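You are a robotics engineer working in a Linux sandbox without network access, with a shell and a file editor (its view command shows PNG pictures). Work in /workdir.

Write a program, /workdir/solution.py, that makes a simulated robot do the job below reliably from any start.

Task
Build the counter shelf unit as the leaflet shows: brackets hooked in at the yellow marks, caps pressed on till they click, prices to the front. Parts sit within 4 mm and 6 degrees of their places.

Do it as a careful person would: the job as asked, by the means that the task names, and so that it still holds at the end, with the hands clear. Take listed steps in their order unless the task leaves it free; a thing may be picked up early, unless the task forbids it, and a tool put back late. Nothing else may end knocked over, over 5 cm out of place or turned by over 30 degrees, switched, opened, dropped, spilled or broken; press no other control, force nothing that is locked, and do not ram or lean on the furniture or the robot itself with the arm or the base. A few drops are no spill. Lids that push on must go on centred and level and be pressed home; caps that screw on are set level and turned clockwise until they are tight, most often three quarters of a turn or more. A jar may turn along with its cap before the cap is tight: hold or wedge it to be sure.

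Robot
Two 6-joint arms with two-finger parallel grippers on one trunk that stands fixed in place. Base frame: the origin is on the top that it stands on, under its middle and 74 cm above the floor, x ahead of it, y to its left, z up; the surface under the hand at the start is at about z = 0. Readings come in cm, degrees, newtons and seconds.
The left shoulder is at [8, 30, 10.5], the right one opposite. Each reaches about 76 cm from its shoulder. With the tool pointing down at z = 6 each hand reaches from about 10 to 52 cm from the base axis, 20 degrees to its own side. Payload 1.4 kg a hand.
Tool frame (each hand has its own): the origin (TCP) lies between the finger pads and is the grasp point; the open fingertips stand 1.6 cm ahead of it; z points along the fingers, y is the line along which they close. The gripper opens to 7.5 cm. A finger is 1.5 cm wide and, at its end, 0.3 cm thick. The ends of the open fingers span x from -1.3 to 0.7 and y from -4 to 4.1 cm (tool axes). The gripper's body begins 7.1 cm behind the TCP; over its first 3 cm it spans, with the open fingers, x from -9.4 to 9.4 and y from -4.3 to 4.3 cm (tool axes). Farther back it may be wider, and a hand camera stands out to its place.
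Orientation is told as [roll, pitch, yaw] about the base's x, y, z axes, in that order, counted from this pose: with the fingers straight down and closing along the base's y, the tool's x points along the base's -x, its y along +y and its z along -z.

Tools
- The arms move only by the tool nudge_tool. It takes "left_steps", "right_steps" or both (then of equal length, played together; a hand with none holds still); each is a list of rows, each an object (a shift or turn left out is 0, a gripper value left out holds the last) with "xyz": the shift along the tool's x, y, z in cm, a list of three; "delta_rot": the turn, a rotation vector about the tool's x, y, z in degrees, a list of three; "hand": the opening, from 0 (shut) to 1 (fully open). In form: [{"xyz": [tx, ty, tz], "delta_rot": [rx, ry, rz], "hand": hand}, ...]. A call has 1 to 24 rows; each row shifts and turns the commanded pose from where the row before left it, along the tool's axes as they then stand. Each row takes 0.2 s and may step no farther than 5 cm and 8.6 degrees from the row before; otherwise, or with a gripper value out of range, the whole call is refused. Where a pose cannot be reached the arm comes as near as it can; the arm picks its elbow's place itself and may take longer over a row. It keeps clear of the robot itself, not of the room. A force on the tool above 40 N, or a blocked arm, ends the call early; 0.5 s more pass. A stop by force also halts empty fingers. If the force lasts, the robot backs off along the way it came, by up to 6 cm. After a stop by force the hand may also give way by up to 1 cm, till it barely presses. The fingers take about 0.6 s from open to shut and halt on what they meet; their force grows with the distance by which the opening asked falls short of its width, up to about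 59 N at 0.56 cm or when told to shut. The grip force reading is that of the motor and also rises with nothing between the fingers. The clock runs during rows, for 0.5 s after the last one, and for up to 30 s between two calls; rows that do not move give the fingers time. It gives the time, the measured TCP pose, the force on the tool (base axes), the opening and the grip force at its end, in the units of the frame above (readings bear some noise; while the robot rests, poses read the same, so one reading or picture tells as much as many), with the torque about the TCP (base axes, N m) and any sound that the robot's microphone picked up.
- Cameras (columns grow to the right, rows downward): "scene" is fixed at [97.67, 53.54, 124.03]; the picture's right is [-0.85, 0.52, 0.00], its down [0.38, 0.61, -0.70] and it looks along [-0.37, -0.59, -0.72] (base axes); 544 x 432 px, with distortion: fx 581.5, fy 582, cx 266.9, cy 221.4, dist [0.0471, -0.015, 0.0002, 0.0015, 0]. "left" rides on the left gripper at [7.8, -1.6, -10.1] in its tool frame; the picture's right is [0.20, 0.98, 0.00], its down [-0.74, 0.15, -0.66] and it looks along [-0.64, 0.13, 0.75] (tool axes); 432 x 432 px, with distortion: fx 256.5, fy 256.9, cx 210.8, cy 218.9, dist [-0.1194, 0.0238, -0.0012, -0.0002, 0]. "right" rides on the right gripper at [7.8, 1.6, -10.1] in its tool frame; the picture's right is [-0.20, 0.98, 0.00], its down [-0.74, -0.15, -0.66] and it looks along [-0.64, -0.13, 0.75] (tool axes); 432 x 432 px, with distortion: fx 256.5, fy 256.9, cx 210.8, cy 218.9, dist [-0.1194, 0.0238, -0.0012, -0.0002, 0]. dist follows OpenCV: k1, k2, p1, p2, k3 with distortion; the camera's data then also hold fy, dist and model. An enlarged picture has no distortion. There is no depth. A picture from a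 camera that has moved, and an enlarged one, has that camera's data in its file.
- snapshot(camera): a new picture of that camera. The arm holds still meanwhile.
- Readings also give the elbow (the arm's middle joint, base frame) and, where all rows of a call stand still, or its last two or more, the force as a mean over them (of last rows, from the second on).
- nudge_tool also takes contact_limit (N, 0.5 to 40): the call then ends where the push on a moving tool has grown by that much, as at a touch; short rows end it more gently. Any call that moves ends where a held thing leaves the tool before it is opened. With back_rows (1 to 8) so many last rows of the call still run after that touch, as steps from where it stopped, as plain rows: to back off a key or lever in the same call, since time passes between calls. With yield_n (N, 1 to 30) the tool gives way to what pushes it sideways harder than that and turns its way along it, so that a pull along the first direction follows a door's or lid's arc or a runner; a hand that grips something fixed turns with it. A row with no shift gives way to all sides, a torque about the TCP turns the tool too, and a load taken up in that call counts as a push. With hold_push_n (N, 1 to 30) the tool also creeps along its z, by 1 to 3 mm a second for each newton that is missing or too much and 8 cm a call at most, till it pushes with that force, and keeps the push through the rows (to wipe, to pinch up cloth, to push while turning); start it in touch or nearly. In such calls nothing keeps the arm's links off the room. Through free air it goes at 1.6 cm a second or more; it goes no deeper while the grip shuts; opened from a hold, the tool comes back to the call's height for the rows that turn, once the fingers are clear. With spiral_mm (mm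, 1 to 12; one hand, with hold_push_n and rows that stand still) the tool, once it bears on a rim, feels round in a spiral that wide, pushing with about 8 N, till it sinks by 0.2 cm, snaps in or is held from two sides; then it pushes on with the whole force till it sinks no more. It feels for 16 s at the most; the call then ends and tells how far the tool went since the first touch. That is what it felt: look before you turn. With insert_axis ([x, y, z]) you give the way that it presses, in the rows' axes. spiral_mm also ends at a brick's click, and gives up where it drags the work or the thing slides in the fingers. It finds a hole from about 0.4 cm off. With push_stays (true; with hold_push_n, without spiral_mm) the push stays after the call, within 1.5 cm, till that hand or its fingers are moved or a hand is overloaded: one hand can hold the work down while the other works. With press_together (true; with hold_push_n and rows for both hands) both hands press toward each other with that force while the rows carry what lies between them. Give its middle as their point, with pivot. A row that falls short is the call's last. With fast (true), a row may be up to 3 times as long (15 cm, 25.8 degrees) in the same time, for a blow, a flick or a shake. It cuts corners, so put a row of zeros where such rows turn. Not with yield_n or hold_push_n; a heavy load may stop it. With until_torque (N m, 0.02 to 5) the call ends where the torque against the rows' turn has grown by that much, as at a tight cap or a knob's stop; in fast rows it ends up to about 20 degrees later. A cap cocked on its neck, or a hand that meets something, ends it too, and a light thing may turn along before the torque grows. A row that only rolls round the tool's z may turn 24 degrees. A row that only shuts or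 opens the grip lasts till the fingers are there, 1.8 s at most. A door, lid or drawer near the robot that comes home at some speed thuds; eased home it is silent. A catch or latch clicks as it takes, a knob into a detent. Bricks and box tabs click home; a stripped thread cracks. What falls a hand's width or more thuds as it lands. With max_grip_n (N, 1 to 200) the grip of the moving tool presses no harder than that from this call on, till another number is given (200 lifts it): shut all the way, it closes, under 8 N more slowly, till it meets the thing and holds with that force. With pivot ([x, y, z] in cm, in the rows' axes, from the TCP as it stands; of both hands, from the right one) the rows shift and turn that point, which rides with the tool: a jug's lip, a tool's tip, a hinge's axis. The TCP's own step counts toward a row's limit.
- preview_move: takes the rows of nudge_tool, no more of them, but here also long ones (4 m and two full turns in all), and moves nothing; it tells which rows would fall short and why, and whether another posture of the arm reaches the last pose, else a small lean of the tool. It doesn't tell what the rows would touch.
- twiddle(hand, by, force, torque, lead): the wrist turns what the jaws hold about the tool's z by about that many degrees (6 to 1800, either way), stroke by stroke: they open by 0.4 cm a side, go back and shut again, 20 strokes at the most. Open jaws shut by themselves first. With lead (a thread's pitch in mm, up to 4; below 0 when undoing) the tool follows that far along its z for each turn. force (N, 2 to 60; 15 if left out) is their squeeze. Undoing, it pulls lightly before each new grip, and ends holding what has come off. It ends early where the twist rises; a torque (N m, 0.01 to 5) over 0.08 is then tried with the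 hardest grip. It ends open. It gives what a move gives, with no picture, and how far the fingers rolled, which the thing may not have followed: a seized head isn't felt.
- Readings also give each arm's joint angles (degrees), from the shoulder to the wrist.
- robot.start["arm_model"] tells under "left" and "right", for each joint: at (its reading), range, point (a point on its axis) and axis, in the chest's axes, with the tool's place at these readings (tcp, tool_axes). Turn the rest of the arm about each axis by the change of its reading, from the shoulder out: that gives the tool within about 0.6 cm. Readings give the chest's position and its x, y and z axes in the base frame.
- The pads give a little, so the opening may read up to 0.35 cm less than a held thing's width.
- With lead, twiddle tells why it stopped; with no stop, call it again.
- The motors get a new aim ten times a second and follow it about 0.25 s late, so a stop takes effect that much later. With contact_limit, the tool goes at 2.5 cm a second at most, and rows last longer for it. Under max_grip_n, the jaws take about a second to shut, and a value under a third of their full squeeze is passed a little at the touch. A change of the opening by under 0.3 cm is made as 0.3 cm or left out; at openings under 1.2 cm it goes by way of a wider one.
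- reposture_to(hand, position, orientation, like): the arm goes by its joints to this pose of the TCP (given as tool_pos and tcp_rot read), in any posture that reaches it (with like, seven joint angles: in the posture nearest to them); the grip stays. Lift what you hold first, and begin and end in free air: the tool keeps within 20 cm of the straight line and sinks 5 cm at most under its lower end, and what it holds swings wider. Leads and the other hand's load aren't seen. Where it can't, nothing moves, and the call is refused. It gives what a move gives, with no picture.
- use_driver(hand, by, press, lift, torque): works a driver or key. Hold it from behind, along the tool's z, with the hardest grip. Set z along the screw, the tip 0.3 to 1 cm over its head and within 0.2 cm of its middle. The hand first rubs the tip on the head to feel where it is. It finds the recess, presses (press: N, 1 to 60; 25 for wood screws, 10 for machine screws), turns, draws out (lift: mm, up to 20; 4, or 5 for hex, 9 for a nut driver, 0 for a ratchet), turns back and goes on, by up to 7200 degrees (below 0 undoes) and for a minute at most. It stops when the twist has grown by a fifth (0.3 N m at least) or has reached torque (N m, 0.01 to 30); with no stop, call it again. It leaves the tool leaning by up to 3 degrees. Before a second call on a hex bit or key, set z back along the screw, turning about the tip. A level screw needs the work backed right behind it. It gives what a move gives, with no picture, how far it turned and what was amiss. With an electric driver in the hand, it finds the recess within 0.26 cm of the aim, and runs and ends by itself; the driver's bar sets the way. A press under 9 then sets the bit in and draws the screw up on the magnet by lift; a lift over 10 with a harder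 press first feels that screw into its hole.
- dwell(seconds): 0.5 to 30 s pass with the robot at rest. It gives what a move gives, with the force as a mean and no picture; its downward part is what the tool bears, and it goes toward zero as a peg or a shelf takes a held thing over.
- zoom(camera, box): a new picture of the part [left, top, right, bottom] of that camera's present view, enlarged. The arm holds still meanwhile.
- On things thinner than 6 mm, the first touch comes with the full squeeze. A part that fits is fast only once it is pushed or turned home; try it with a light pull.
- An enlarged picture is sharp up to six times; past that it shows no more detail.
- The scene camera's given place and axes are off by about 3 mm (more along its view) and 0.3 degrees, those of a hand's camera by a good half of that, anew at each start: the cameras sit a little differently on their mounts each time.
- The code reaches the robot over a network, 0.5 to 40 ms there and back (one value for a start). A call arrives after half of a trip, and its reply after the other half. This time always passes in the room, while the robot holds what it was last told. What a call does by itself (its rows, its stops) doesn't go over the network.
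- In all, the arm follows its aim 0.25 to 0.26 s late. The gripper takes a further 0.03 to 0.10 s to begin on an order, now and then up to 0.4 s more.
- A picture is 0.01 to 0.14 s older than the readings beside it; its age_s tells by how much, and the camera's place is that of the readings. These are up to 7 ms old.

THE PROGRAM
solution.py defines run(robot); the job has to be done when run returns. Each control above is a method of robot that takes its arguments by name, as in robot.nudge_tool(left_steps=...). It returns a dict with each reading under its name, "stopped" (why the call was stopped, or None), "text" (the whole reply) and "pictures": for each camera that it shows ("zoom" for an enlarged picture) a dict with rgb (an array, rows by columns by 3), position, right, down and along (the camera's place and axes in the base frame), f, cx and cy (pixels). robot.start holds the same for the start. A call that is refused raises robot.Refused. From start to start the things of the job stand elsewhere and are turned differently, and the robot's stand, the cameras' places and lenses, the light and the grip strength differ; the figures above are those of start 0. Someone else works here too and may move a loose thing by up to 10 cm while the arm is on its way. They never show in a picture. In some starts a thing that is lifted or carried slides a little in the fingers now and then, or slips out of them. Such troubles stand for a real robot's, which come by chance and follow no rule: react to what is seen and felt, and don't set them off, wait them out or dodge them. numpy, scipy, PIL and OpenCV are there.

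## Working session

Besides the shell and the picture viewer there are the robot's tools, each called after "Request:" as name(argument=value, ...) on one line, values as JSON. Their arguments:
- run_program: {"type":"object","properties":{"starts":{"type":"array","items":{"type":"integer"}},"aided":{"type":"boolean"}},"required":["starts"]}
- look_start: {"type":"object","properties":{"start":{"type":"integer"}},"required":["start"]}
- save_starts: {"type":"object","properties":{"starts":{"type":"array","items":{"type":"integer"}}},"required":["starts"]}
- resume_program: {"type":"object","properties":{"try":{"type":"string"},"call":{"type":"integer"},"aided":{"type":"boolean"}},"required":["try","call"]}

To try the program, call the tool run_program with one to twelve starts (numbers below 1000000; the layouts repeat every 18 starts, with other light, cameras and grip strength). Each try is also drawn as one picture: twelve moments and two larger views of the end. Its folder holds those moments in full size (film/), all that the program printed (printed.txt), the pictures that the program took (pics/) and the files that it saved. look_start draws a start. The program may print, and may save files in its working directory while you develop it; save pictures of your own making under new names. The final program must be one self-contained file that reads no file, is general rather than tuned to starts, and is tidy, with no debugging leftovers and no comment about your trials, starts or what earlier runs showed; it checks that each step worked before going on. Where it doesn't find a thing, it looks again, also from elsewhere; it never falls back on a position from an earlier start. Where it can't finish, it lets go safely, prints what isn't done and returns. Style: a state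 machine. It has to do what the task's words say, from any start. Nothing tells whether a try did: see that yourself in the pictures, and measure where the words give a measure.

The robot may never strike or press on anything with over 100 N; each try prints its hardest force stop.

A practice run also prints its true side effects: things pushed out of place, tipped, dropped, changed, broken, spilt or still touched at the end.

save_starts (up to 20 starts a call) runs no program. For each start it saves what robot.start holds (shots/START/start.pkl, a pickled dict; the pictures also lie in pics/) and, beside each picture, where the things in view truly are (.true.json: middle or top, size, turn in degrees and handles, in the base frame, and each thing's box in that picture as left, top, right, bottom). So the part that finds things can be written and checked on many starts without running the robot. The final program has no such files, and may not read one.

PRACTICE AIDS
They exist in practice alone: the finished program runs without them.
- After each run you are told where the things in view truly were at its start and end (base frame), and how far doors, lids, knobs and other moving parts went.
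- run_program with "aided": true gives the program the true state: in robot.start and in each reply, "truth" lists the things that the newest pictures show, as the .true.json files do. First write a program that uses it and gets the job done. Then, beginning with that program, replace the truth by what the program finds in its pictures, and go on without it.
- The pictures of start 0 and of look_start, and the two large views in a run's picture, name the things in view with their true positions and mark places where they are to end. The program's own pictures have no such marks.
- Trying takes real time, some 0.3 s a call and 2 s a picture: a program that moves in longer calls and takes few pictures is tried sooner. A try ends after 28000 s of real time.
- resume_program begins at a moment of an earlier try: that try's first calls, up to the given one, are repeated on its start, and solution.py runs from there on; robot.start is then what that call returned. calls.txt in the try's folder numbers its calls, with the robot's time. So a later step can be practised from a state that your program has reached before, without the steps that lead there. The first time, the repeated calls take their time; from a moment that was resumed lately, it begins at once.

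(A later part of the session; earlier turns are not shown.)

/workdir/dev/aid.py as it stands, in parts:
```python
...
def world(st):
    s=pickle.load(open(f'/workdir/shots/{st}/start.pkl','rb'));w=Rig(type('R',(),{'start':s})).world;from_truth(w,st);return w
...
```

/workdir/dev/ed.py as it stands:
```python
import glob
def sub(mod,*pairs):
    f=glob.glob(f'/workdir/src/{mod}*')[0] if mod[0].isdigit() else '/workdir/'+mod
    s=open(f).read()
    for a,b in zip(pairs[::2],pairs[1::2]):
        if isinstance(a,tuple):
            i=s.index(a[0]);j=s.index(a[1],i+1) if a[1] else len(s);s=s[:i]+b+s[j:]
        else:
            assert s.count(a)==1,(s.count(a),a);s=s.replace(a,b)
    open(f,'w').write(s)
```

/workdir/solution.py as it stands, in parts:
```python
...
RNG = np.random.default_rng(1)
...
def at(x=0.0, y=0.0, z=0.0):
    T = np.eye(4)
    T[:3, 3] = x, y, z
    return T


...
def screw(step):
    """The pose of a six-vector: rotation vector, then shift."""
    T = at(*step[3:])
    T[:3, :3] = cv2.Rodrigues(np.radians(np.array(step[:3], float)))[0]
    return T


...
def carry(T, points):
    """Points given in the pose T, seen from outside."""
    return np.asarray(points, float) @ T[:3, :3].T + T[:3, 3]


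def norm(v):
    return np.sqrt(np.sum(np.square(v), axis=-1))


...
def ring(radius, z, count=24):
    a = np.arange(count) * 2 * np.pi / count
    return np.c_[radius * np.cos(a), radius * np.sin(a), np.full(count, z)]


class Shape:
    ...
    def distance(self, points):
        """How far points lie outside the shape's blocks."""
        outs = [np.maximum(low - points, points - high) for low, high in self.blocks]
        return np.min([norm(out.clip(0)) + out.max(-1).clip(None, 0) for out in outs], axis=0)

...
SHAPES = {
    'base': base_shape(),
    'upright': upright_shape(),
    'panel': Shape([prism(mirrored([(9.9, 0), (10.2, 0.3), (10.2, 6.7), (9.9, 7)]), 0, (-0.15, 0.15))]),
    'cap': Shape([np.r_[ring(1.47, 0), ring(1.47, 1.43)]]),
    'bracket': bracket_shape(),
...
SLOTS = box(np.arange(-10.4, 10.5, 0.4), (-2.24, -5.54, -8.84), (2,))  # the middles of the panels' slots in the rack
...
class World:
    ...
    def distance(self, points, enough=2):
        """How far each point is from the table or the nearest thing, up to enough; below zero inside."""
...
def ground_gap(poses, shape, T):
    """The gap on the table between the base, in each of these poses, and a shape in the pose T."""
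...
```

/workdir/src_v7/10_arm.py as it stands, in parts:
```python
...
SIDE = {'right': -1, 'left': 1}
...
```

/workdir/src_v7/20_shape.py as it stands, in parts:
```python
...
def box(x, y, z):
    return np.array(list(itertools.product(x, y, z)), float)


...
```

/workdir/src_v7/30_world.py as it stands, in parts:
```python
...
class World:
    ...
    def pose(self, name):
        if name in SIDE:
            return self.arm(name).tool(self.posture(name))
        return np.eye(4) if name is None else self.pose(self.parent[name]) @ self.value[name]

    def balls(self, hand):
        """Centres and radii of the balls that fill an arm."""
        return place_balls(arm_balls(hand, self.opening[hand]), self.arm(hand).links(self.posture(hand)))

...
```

```bash
cd /workdir && cat > /tmp/e.py <<'E'
import sys;sys.path.insert(0,'/workdir/dev')
from ed import sub
sub('25',"SLOTS = box(np.arange(-10.4, 10.5, 0.4), (-2.24, -5.54, -8.84), (2,))  # the middles of the panels' slots in the rack\n",
"""# Centres and radius of balls that cover the rack's slots for panels, and its sockets for uprights.
HOLLOWS = (box(np.arange(-10.4, 10.5, 0.4), (-2.24, -5.54, -8.84), (2,)), 0.55), (box((2, -8), (8.28,), (4,)), 2.2)
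""")
sub('45',"""    slots = [(carry(world.pose('rack'), SLOTS), np.full(len(SLOTS), 0.55))] if 'rack' in world.value else []
    for centres, radii in [world.balls(hand) for hand in SIDE] + slots:
""","""    hollows = [(carry(world.pose('rack'), centres), [radius] * len(centres)) for centres, radius in HOLLOWS if 'rack' in world.value]
    for centres, radii in [world.balls(hand) for hand in SIDE] + hollows:
""","the arms and the rack's slots.","the arms and the rack's hollows.")
E
python /tmp/e.py; ./build; awk 'length>140{print FILENAME":"FNR": "length}' src/*.py; python - <<'E'
import re,ast,collections
s=open('/workdir/solution.py').read();t=ast.parse(s);c=collections.Counter(re.findall(r'[A-Za-z_]\w*',s))
names={n.name for n in ast.walk(t) if isinstance(n,(ast.FunctionDef,ast.ClassDef))}|{n.id for n in ast.walk(t) if isinstance(n,ast.Name) and isinstance(n.ctx,ast.Store)}|{n.attr for n in ast.walk(t) if isinstance(n,ast.Attribute) and isinstance(n.ctx,ast.Store)}|{a.arg for a in ast.walk(t) if isinstance(a,ast.arg)}
print([n for n in names if c[n]<2])
E
grep -n "print(\|open(\|truth\|pickle" solution.py; sed -n 1,80p src/10_arm.py; cat src/20_shape.py; sed -n 1,40p src/30_world.py
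```

```text
2224 solution.py
src/30_world.py:152: 147
src/50_plan.py:123: 143
src/75_site.py:52: 146
src/75_site.py:53: 141
src/80_hands.py:17: 141
src/80_hands.py:144: 144
[]
874:def shows_print(shades):
1878:            print(f'{state.__name__}: {trouble}')
2224:    print('Not done: ' + '; '.join(faults) if faults else 'The shelf unit is built.')


# ---------------------------------------------------------------- the arms

SIDE = {'right': -1, 'left': 1}
OTHER = {'right': 'left', 'left': 'right'}
AXES = (2, 1, 1, 1, 0, 2)
LINKS = (at(), at(2), at(z=26.4), at(-6, 0, 24.5), at(z=7.4), at())
TCP = at(4.4, 0, 16.63)
LOW = np.array([-148, -88, 22, -88, -88, -118.0])
HIGH = np.array([148, 118, 175, 88, 88, 118.0])
MASSES = ((1, 1.3, (0, 0, 13)), (2, 0.95, (-5, 0, 12)), (3, 0.46, (-5, 0, 6)), (4, 0.37, (0, 0, 0)), (5, 0.7, (0, 0, 7)))
HAND_CAMERA = {hand: axes_pose((7.77, -1.61 * s, -10.1), (0.2029 * s, 0.9792, 0), (-0.7385, 0.153 * s, -0.6567),
                               (-0.643, 0.1332 * s, 0.7542)) for hand, s in SIDE.items()}


class Arm:
    """An arm's chain of links, from the pose of its foot and the angles at which its joints read zero."""

    def __init__(self, foot, zeros=0.0):
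        self.foot, self.zeros = foot, zeros

    def links(self, q):
        """Poses of the six links and of the tool, for one posture or an array of them."""
        poses, T, angles = [], self.foot, q + self.zeros
        for i in range(6):
            T = T @ LINKS[i] @ turn(AXES[i], angles[..., i])
            poses.append(T)
        return poses + [T @ TCP]

    def tool(self, q):
        return self.links(q)[6]

    def posture(self, T):
        """Joint angles for tool poses. What is too far away gets an elbow angle beyond its limit."""
        T = inv(self.foot) @ T @ inv(TCP)
        swing = np.arctan2(T[..., 1, 3], T[..., 0, 3])
        R = turn(2, -np.degrees(swing)) @ T
        pitch = (np.arctan2(R[..., 0, 2], R[..., 2, 2]) + np.pi / 4) % (2 * np.pi) - np.pi / 4
        out, up = R[..., 0, 3] - 2 - 7.4 * np.sin(pitch), R[..., 2, 3] - 7.4 * np.cos(pitch)
        upper, fore = 26.4, np.hypot(6, 24.5)
        bend = np.arccos(np.clip((out ** 2 + up ** 2 - upper ** 2 - fore ** 2) / (2 * upper * fore), -1, 1))
        shoulder = np.arctan2(out, up) - np.arctan2(fore * np.sin(bend), upper + fore * np.cos(bend))
        elbow = bend + np.arctan2(6, 24.5)
        wrist = pitch - shoulder - elbow, np.arcsin(np.clip(-R[..., 1, 2], -1, 1)), np.arctan2(R[..., 1, 0], R[..., 1, 1])
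        return np.degrees(np.stack([swing, shoulder, elbow, *wrist], -1)) - self.zeros

    def off_stops(self, q):
        """The posture with the wrist kept off its stops, and the first three joints keeping the tool in its place."""
        inside = q.clip(LOW + 1, HIGH - 1)
        places = self.tool(inside + np.eye(4, 6, -1))[:, :3, 3]
        slopes = places[1:] - places[0]
        inside[:3] += slopes @ np.linalg.solve(slopes.T @ slopes + 0.003 * np.eye(3), self.tool(q)[:3, 3] - places[0])
        return inside


RECKONED = {hand: Arm(at(6, 30 * side, 10.5)) for hand, side in SIDE.items()}  # the arms as the robot takes them to be


def joint_margin(q):
    """Degrees left to the nearest joint limit; a wrist close to the first joint's axis or a straight elbow leaves fewer."""
    a, b, c = np.moveaxis(np.radians(np.cumsum(q[..., 1:4], -1)), -1, 0)
    out = 2 + 26.4 * np.sin(a) + 24.5 * np.sin(b) - 6 * np.cos(b) + 7.4 * np.sin(c)
    return np.minimum.reduce([np.minimum(q - LOW, HIGH - q).min(-1), 3 * (out - 2.5), (q[..., 2] - LOW[2]) / 3])


def joint_twists(poses):
    """How the tool moves for a degree of each joint: turn (radians) and shift about the origin, 6 x 6."""
    axes = np.array([poses[i][:3, AXES[i]] for i in range(6)])
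    points = np.array([poses[i][:3, 3] for i in range(6)])
    return np.radians(np.c_[axes, np.cross(points, axes)].T)


def weight_torques(poses):
    """Torque of the arm's own weight about each joint, N m."""
    torques = np.zeros(6)
    for link, mass, centre in MASSES:
        x = carry(poses[link], centre)
        for i in range(link + 1):
            lever, axis = x - poses[i][:3, 3], poses[i][:3, AXES[i]]


# ---------------------------------------------------------------- shapes of things

def box(x, y, z):
    return np.array(list(itertools.product(x, y, z)), float)


def prism(outline, axis, span):
    """A convex outline drawn out along an axis."""
    return np.concatenate([np.insert(np.array(outline, float), axis, v, axis=1) for v in span])


def ring(radius, z, count=24):
    a = np.arange(count) * 2 * np.pi / count
    return np.c_[radius * np.cos(a), radius * np.sin(a), np.full(count, z)]


class Shape:
    """A union of convex solids, with points along its outer edges and round its painted marks."""
    STEP = 0.1

    def __init__(self, solids, marks=(), blocks=None):
        self.corners = np.concatenate(solids)
        self.low, self.high = self.corners.min(0), self.corners.max(0)
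        self.middle = (self.low + self.high) / 2
        self.bounds = box(*zip(self.low, self.high))
        self.blocks = [(s.min(0), s.max(0)) for s in blocks or solids]
        self.extent = box(*zip(np.min(self.blocks, (0, 1)), np.max(self.blocks, (0, 1))))
        self.planes = [np.unique(ConvexHull(s).equations.round(5), axis=0) for s in solids]
        edges = [edge for s, planes in zip(solids, self.planes) for edge in self.edges_of(s, planes)]
        edges += [(a, b, face, face) for outline, face in marks for a, b in zip(outline, np.roll(outline, 1, 0))]
        rows = []
        for number, (a, b, first, second) in enumerate(edges):
            count = max(int(norm(b - a) / self.STEP), 1)
            k = np.arange(count)
            rows.append(np.c_[a + np.outer((k + 0.5) / count, b - a), np.tile(np.r_[unit(b - a), first, second, number], (count, 1)),
                              k - count // 2, (np.minimum(k, count - 1 - k) + 0.5) * norm(b - a) / count])
        rows = np.concatenate(rows)
        points, first, second = rows[:, :3], rows[:, 6:9], rows[:, 9:12]
        blunt = (first * second).sum(1)[:, None]
        buried = np.zeros(len(rows), bool)
        for face, other in ((first, second), (second, first)):
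            buried |= self.contains(points + 0.03 * unit(other - blunt * face) - 0.002 * face)
        rows = rows[~buried | (blunt[:, 0] > 0.9999)]
        self.points, self.tangents, self.faces = rows[:, :3], rows[:, 3:6], rows[:, 6:12].reshape(-1, 2, 3)
        self.edge, self.rank, self.inset = rows[:, 12].astype(int), rows[:, 13].astype(int), rows[:, 14]
        blunt = (self.faces[:, 0] * self.faces[:, 1]).sum(1)
        self.rounded = (blunt > 0.85) & (blunt < 0.9999)
        self.outward = unit(self.faces.sum(1))

    @staticmethod
    def edges_of(corners, planes):
        on = np.abs(corners @ planes[:, :3].T + planes[:, 3]) < 1e-3
        for i, j in zip(*np.nonzero(np.triu(on.astype(int) @ on.T, 1) == 2)):
            yield (corners[i], corners[j], *planes[on[i] & on[j], :3])

    def contains(self, points):
        return np.any([(points @ p[:, :3].T + p[:, 3]).max(1) < 1e-4 for p in self.planes], axis=0)

    def distance(self, points):
        """How far points lie outside the shape's blocks."""
        outs = [np.maximum(low - points, points - high) for low, high in self.blocks]
        return np.min([norm(out.clip(0)) + out.max(-1).clip(None, 0) for out in outs], axis=0)

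    def hides(self, eye, points):
        """Which of the points this shape hides from the eye (all in the shape's own axes)."""
        rays = points - eye + 1e-9
        a, b = (self.low - eye) / rays, (self.high - eye) / rays
        near = np.flatnonzero(np.minimum(a, b).max(1).clip(0) < np.maximum(a, b).min(1).clip(None, 1))
        hidden = np.zeros(len(points), bool)
        for planes in self.planes:
            if not len(near):
                break
            slope = rays[near] @ planes[:, :3].T + 1e-12
            t = -(planes[:, :3] @ eye + planes[:, 3]) / slope
            hit = np.where(slope < 0, t, 0).max(1) < np.where(slope > 0, t, 1).min(1)
            hidden[near[hit]] = True
            near = near[~hit]
        return hidden

    def facing(self, eye):
        """Edge points on the eye's side; of rounded surfaces, only those on the outline."""
        front = np.einsum('nkc,nc->nk', self.faces, eye - self.points) > 0
        return np.where(self.rounded, front[:, 0] != front[:, 1], front.any(1))


# ---------------------------------------------------------------- what is known of the world

def spread(tilt, yaw, across, up):
    return np.array([tilt, tilt, yaw, across, across, up], float)


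def body_twists(T):
    """How a body moves for a unit of each of its own six steps: turn (radians) and shift about the origin."""
    turns = np.radians(T[:3, :3].T)
    return np.block([[turns, np.cross(T[:3, 3], turns)], [np.zeros((3, 3)), T[:3, :3].T]]).T


def bend_terms(q):
    """What the four middle joints' angles owe to bending under weight and to backlash, 6 x 8."""
    torques = weight_torques(Arm(at()).links(q))
    return np.c_[np.diag(torques)[:, 1:5], np.diag(np.tanh(torques / 0.05))[:, 1:5]]


BEND, BEND_SPREAD = np.array([[0.05, 0.04, 0.35, 0.4, 0.23, 0.2, 0.16, 0.14], [0.02, 0.03, 0.12, 0.15, 0.08, 0.08, 0.07, 0.06]])
ZEROS_SPREAD = np.array([0.8, 0.5, 0.5, 2.2, 2.2, 2.6])
PLAY = np.array([0.17, 0.15, 0.15, 0.25, 0.25, 0.3])


class World:
    """One Kalman filter over the things' poses, the cameras' mounts and the arms' joint errors.

    A pose's unknowns are a twist in its bearer's axes, so that what pictures cannot tell stays unknown as the estimates move.
    """

    def __init__(self):
        self.value, self.slot, self.parent = {}, {}, {}
        self.cov = np.zeros((0, 0))
        self.joints, self.opening = {}, {}

    def put(self, name, value, sigma, parent=None):
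        """Take up a value, forgetting what was known of it."""
        if name not in self.slot:
            self.slot[name] = slice(len(self.cov), len(self.cov) + len(sigma))
```

```bash
cd /workdir && ls && ls src && awk 'length>140 {print FILENAME":"FNR": "$0}' src/*.py
```

```text
build
dev
dr
lg
lr
mont.py
pics
runs
shots
sol
solution.py
src
src_v1
src_v2
src_v3
src_v4
src_v5
src_v6
src_v7
start0
tmp
tr
v
00_head.py
10_arm.py
20_shape.py
25_parts.py
30_world.py
40_vision.py
45_search.py
50_plan.py
60_motion.py
70_grasp.py
72_pass.py
75_site.py
78_eyes.py
80_hands.py
85_job.py
src/30_world.py:152:             near = np.all([(points[..., k] > side.min() - enough) & (points[..., k] < side.max() + enough) for k, side in enumerate(corners.T)], 0)
src/50_plan.py:123:     steps = RNG.normal(size=(160, 6)) * np.repeat([(0, 0, 0, 1, 0, 1), (0, 12, 0, 1, 0, 1), (0, 0, 0, 1, 0.4, 1), (6, 8, 6, 1, 0.5, 1)], 40, 0)
src/75_site.py:52:         gaps = np.min([ground_gap(poses, SHAPES['rack'], rack @ at(shift))] + [gap - berth * ('mount' in name) for name, gap in fixed.items()], 0)
src/75_site.py:53:         needed = np.minimum(margin, np.minimum(norm(poses[..., :2, 3] - start[:2, 3]) - 2, norm(poses[..., :2, 3] - poses[goal][:2, 3])) / 8)
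src/80_hands.py:17:         freedom = sum(world.distance(points[:, None] + share * (ring(2.5, 0) + shifts[:, None, None]), 1).mean((1, 2)) for share in (0.5, 1))
src/80_hands.py:144:         poses = [at(*middle) @ screw(np.r_[twist * direction, width * side]) @ at(*-middle) @ goal @ hold for twist, side in zip(twists, sides)]
```

```bash
cd /workdir && sed -n 145,158p src/30_world.py; echo ----; sed -n 118,128p src/50_plan.py; echo ----; sed -n 45,58p src/75_site.py; echo ----; sed -n 8,22p src/80_hands.py; echo ---; sed -n 138,148p src/80_hands.py
```

```text
    def distance(self, points, enough=2):
        """How far each point is from the table or the nearest thing, up to enough; below zero inside."""
        gaps = np.minimum(points[..., 2], enough)
        for name in self.things():
            shape, T = shape_of(name), self.pose(name)
            corners = carry(T, shape.extent)
            near = np.all([(points[..., k] > side.min() - enough) & (points[..., k] < side.max() + enough) for k, side in enumerate(corners.T)], 0)
            gaps[near] = np.minimum(gaps[near], shape.distance(carry(inv(T), points[near])))
        return gaps

    def hidden(self, eye, points):
        """Which points a thing or an arm hides from the eye."""
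        hidden = np.zeros(len(points), bool)
----
        return path


def way_out(world, hand, T, length=5.0, towards=None):
    """The end of the clearest short way from the tool pose T, best of all one that leaves nothing between the fingers."""
    steps = RNG.normal(size=(160, 6)) * np.repeat([(0, 0, 0, 1, 0, 1), (0, 12, 0, 1, 0, 1), (0, 0, 0, 1, 0.4, 1), (6, 8, 6, 1, 0.5, 1)], 40, 0)
    wish = -UP if towards is None else towards @ T[:3, :3]
    steps[0] = 0
    steps[:, 3:] = length * unit(steps[:, 3:] + wish)
    ways = np.array([[T @ screw(share * step) for share in np.linspace(0.1, 1, 8)] for step in steps])
    q = world.arm(hand).posture(ways)
----
    yaws = np.linspace(yaw_of(start), 0, int(abs(yaw_of(start)) / 3) + 2)
    xs, ys = np.arange(19.5, max(start[0, 3] + 5, 25), 0.5), np.linspace(1.2 * start[1, 3], 0, int(abs(start[1, 3]) * 1.6) + 2)
    poses = np.array([[at(x, y) for y in ys] for x in xs]) @ turn(2, yaws)[:, None, None]
    fixed = {name: ground_gap(poses, shape_of(name), world.pose(name)) for name in world.things()
             if not {name, world.parent[name]} & {'base', 'rack', 'wall'}}
    goal = (len(yaws) - 1, np.abs(xs - SITE[0, 3]).argmin(), len(ys) - 1)
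    for (margin, berth), shift in itertools.product(((1.0, 3.3), (0.2, 1)), range(15)):  # the hand needs a berth round the shoulder
        gaps = np.min([ground_gap(poses, SHAPES['rack'], rack @ at(shift))] + [gap - berth * ('mount' in name) for name, gap in fixed.items()], 0)
        needed = np.minimum(margin, np.minimum(norm(poses[..., :2, 3] - start[:2, 3]) - 2, norm(poses[..., :2, 3] - poses[goal][:2, 3])) / 8)
        cells = cheapest_cells(np.where(gaps > needed, 6 / gaps.clip(0.1, 3), 1e9),
                               (0, np.abs(xs - start[0, 3]).argmin(), np.abs(ys - start[1, 3]).argmin()), goal)
        if cells:
            return shift, [poses[tuple(cell)] for cell in cells[:0:-3][::-1]]
    raise Trouble('there is no room to slide the base')
----
DRAG = {'base': 13, 'rack': 4}
RELIEF = {'base': 11 * UP, 'rack': 0 * UP}  # the hand bears part of the heavy base's weight


def raking_stroke(world, name):
    """The hand, its pose with the fingertips on top of a part (in the part's axes), and the shift that frees the part most."""
    T, shape = world.pose(name), shape_of(name)
    points, shifts = carry(T, shape.corners), ring(4, 0)
    with world.without([name]):
        freedom = sum(world.distance(points[:, None] + share * (ring(2.5, 0) + shifts[:, None, None]), 1).mean((1, 2)) for share in (0.5, 1))
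    shift = shifts[np.argmax(freedom + RNG.uniform(0, 0.05, len(shifts)) - (points[:, 0].mean() + shifts[:, 0] > table_front(world)))]
    plumb = carry(T, shape.middle) + np.outer(np.arange(4, -1, -0.05), UP)
    poses = random_turns(3000)
    poses = at(*plumb[np.argmax(world.distance(plumb) < 0)]) @ poses[poses[:, 2, 2] < -0.8] @ inv(TIP)
    ways = np.array([at(z=2), at(), at(*shift)]) @ poses[:, None]
---
        """Push the held part on while it circles round the goal, outward and back in, so that it finds a gap or comes unstuck."""
        hand, hold = self.world.parent[name], inv(self.world.value[name])
        mates = carry(goal, MATES[kind_of(name)])
        middle, k = mates.mean(0), np.arange(1, 21)
        sides = np.c_[np.cos(0.9 * k), np.sin(0.9 * k)] @ [goal[:3, 1], np.cross(direction, goal[:3, 1])] * np.sin(k * np.pi / 20)[:, None]
        twists = 2.5 * width * norm(sides) * np.sin(1.45 * k)
        poses = [at(*middle) @ screw(np.r_[twist * direction, width * side]) @ at(*-middle) @ goal @ hold for twist, side in zip(twists, sides)]
        pushes = [force_at(middle, force * (direction + 0.5 * side)) for side in sides]
        self.follow(hand, self.world.arm(hand).posture(np.array(poses)), pushes, 0.5)

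    def advance(self, name, start, end):
```

```bash
cd /workdir && cat > /tmp/e.py <<'EOF'
import sys
sys.path.insert(0,'/workdir/dev')
from ed import sub
sub('30', """            near = np.all([(points[..., k] > side.min() - enough) & (points[..., k] < side.max() + enough) for k, side in enumerate(corners.T)], 0)
""", """            low, high = corners.min(0) - enough, corners.max(0) + enough
            near = np.all([(points[..., k] > low[k]) & (points[..., k] < high[k]) for k in range(3)], 0)
""")
sub('50', """    steps = RNG.normal(size=(160, 6)) * np.repeat([(0, 0, 0, 1, 0, 1), (0, 12, 0, 1, 0, 1), (0, 0, 0, 1, 0.4, 1), (6, 8, 6, 1, 0.5, 1)], 40, 0)
""", """    spreads = [(0, 0, 0, 1, 0, 1), (0, 12, 0, 1, 0, 1), (0, 0, 0, 1, 0.4, 1), (6, 8, 6, 1, 0.5, 1)]
    steps = RNG.normal(size=(160, 6)) * np.repeat(spreads, 40, 0)
""")
sub('75', """    for (margin, berth), shift in itertools.product(((1.0, 3.3), (0.2, 1)), range(15)):  # the hand needs a berth round the shoulder
        gaps = np.min([ground_gap(poses, SHAPES['rack'], rack @ at(shift))] + [gap - berth * ('mount' in name) for name, gap in fixed.items()], 0)
        needed = np.minimum(margin, np.minimum(norm(poses[..., :2, 3] - start[:2, 3]) - 2, norm(poses[..., :2, 3] - poses[goal][:2, 3])) / 8)
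""", """    from_ends = np.minimum(norm(poses[..., :2, 3] - start[:2, 3]) - 2, norm(poses[..., :2, 3] - poses[goal][:2, 3]))
    for (margin, berth), shift in itertools.product(((1.0, 3.3), (0.2, 1)), range(15)):  # the hand needs a berth round the shoulder
        gaps = [gap - berth * ('mount' in name) for name, gap in fixed.items()]
        gaps = np.min([ground_gap(poses, SHAPES['rack'], rack @ at(shift))] + gaps, 0)
        needed = np.minimum(margin, from_ends / 8)
""")
sub('80', """        freedom = sum(world.distance(points[:, None] + share * (ring(2.5, 0) + shifts[:, None, None]), 1).mean((1, 2)) for share in (0.5, 1))
""", """        around = ring(2.5, 0) + shifts[:, None, None]
        freedom = sum(world.distance(points[:, None] + share * around, 1).mean((1, 2)) for share in (0.5, 1))
""")
sub('80', """        poses = [at(*middle) @ screw(np.r_[twist * direction, width * side]) @ at(*-middle) @ goal @ hold for twist, side in zip(twists, sides)]
""", """        poses = [at(*middle) @ screw(np.r_[twist * direction, width * side]) @ at(*-middle) @ goal @ hold
                 for twist, side in zip(twists, sides)]
""")
EOF
python /tmp/e.py; grep -n "def carry" -A4 src/*.py; grep -n "extent" src/*.py | head; ./build; cp -r src src_v8; python -c "import solution; print('ok')"; awk 'length>140' solution.py | wc -l; wc -l solution.py; grep -n "HOLLOWS" -B2 -A4 solution.py
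```

```text
src/00_head.py:51:def carry(T, points):
src/00_head.py-52-    """Points given in the pose T, seen from outside."""
src/00_head.py-53-    return np.asarray(points, float) @ T[:3, :3].T + T[:3, 3]
src/00_head.py-54-
src/00_head.py-55-
src/20_shape.py:29:        self.extent = box(*zip(np.min(self.blocks, (0, 1)), np.max(self.blocks, (0, 1))))
src/30_world.py:151:            corners = carry(T, shape.extent)
src/50_plan.py:51:            near = close_to(carry(T, shape.extent))
2230 solution.py
ok
0
2230 solution.py
364-         **{f'shelf {k + 1}': ('board', at(6.2 - 12.4 * k, 0, 1.45)) for k in range(2)}}
365-# Centres and radius of balls that cover the rack's slots for panels, and its sockets for uprights.
366:HOLLOWS = (box(np.arange(-10.4, 10.5, 0.4), (-2.24, -5.54, -8.84), (2,)), 0.55), (box((2, -8), (8.28,), (4,)), 2.2)
367-
368-
369-def kind_of(name):
370-    return name.split()[0]
--
703-    mask = np.ones(view.rgb.shape[:2], np.float32)
704-    spots = [(pixel, width) for pixel in Outline(world, view, world.things(), 3).pixels]
705:    hollows = [(carry(world.pose('rack'), centres), [radius] * len(centres)) for centres, radius in HOLLOWS if 'rack' in world.value]
706-    for centres, radii in [world.balls(hand) for hand in SIDE] + hollows:
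707-        centres = carry(inv(world.pose(view.camera)), centres)
708-        spots += [(view.pixels(c), view.focal[0] * r / c[2]) for c, r in zip(centres, radii) if c[2] > r + 4]
709-    for pixel, radius in spots:
```

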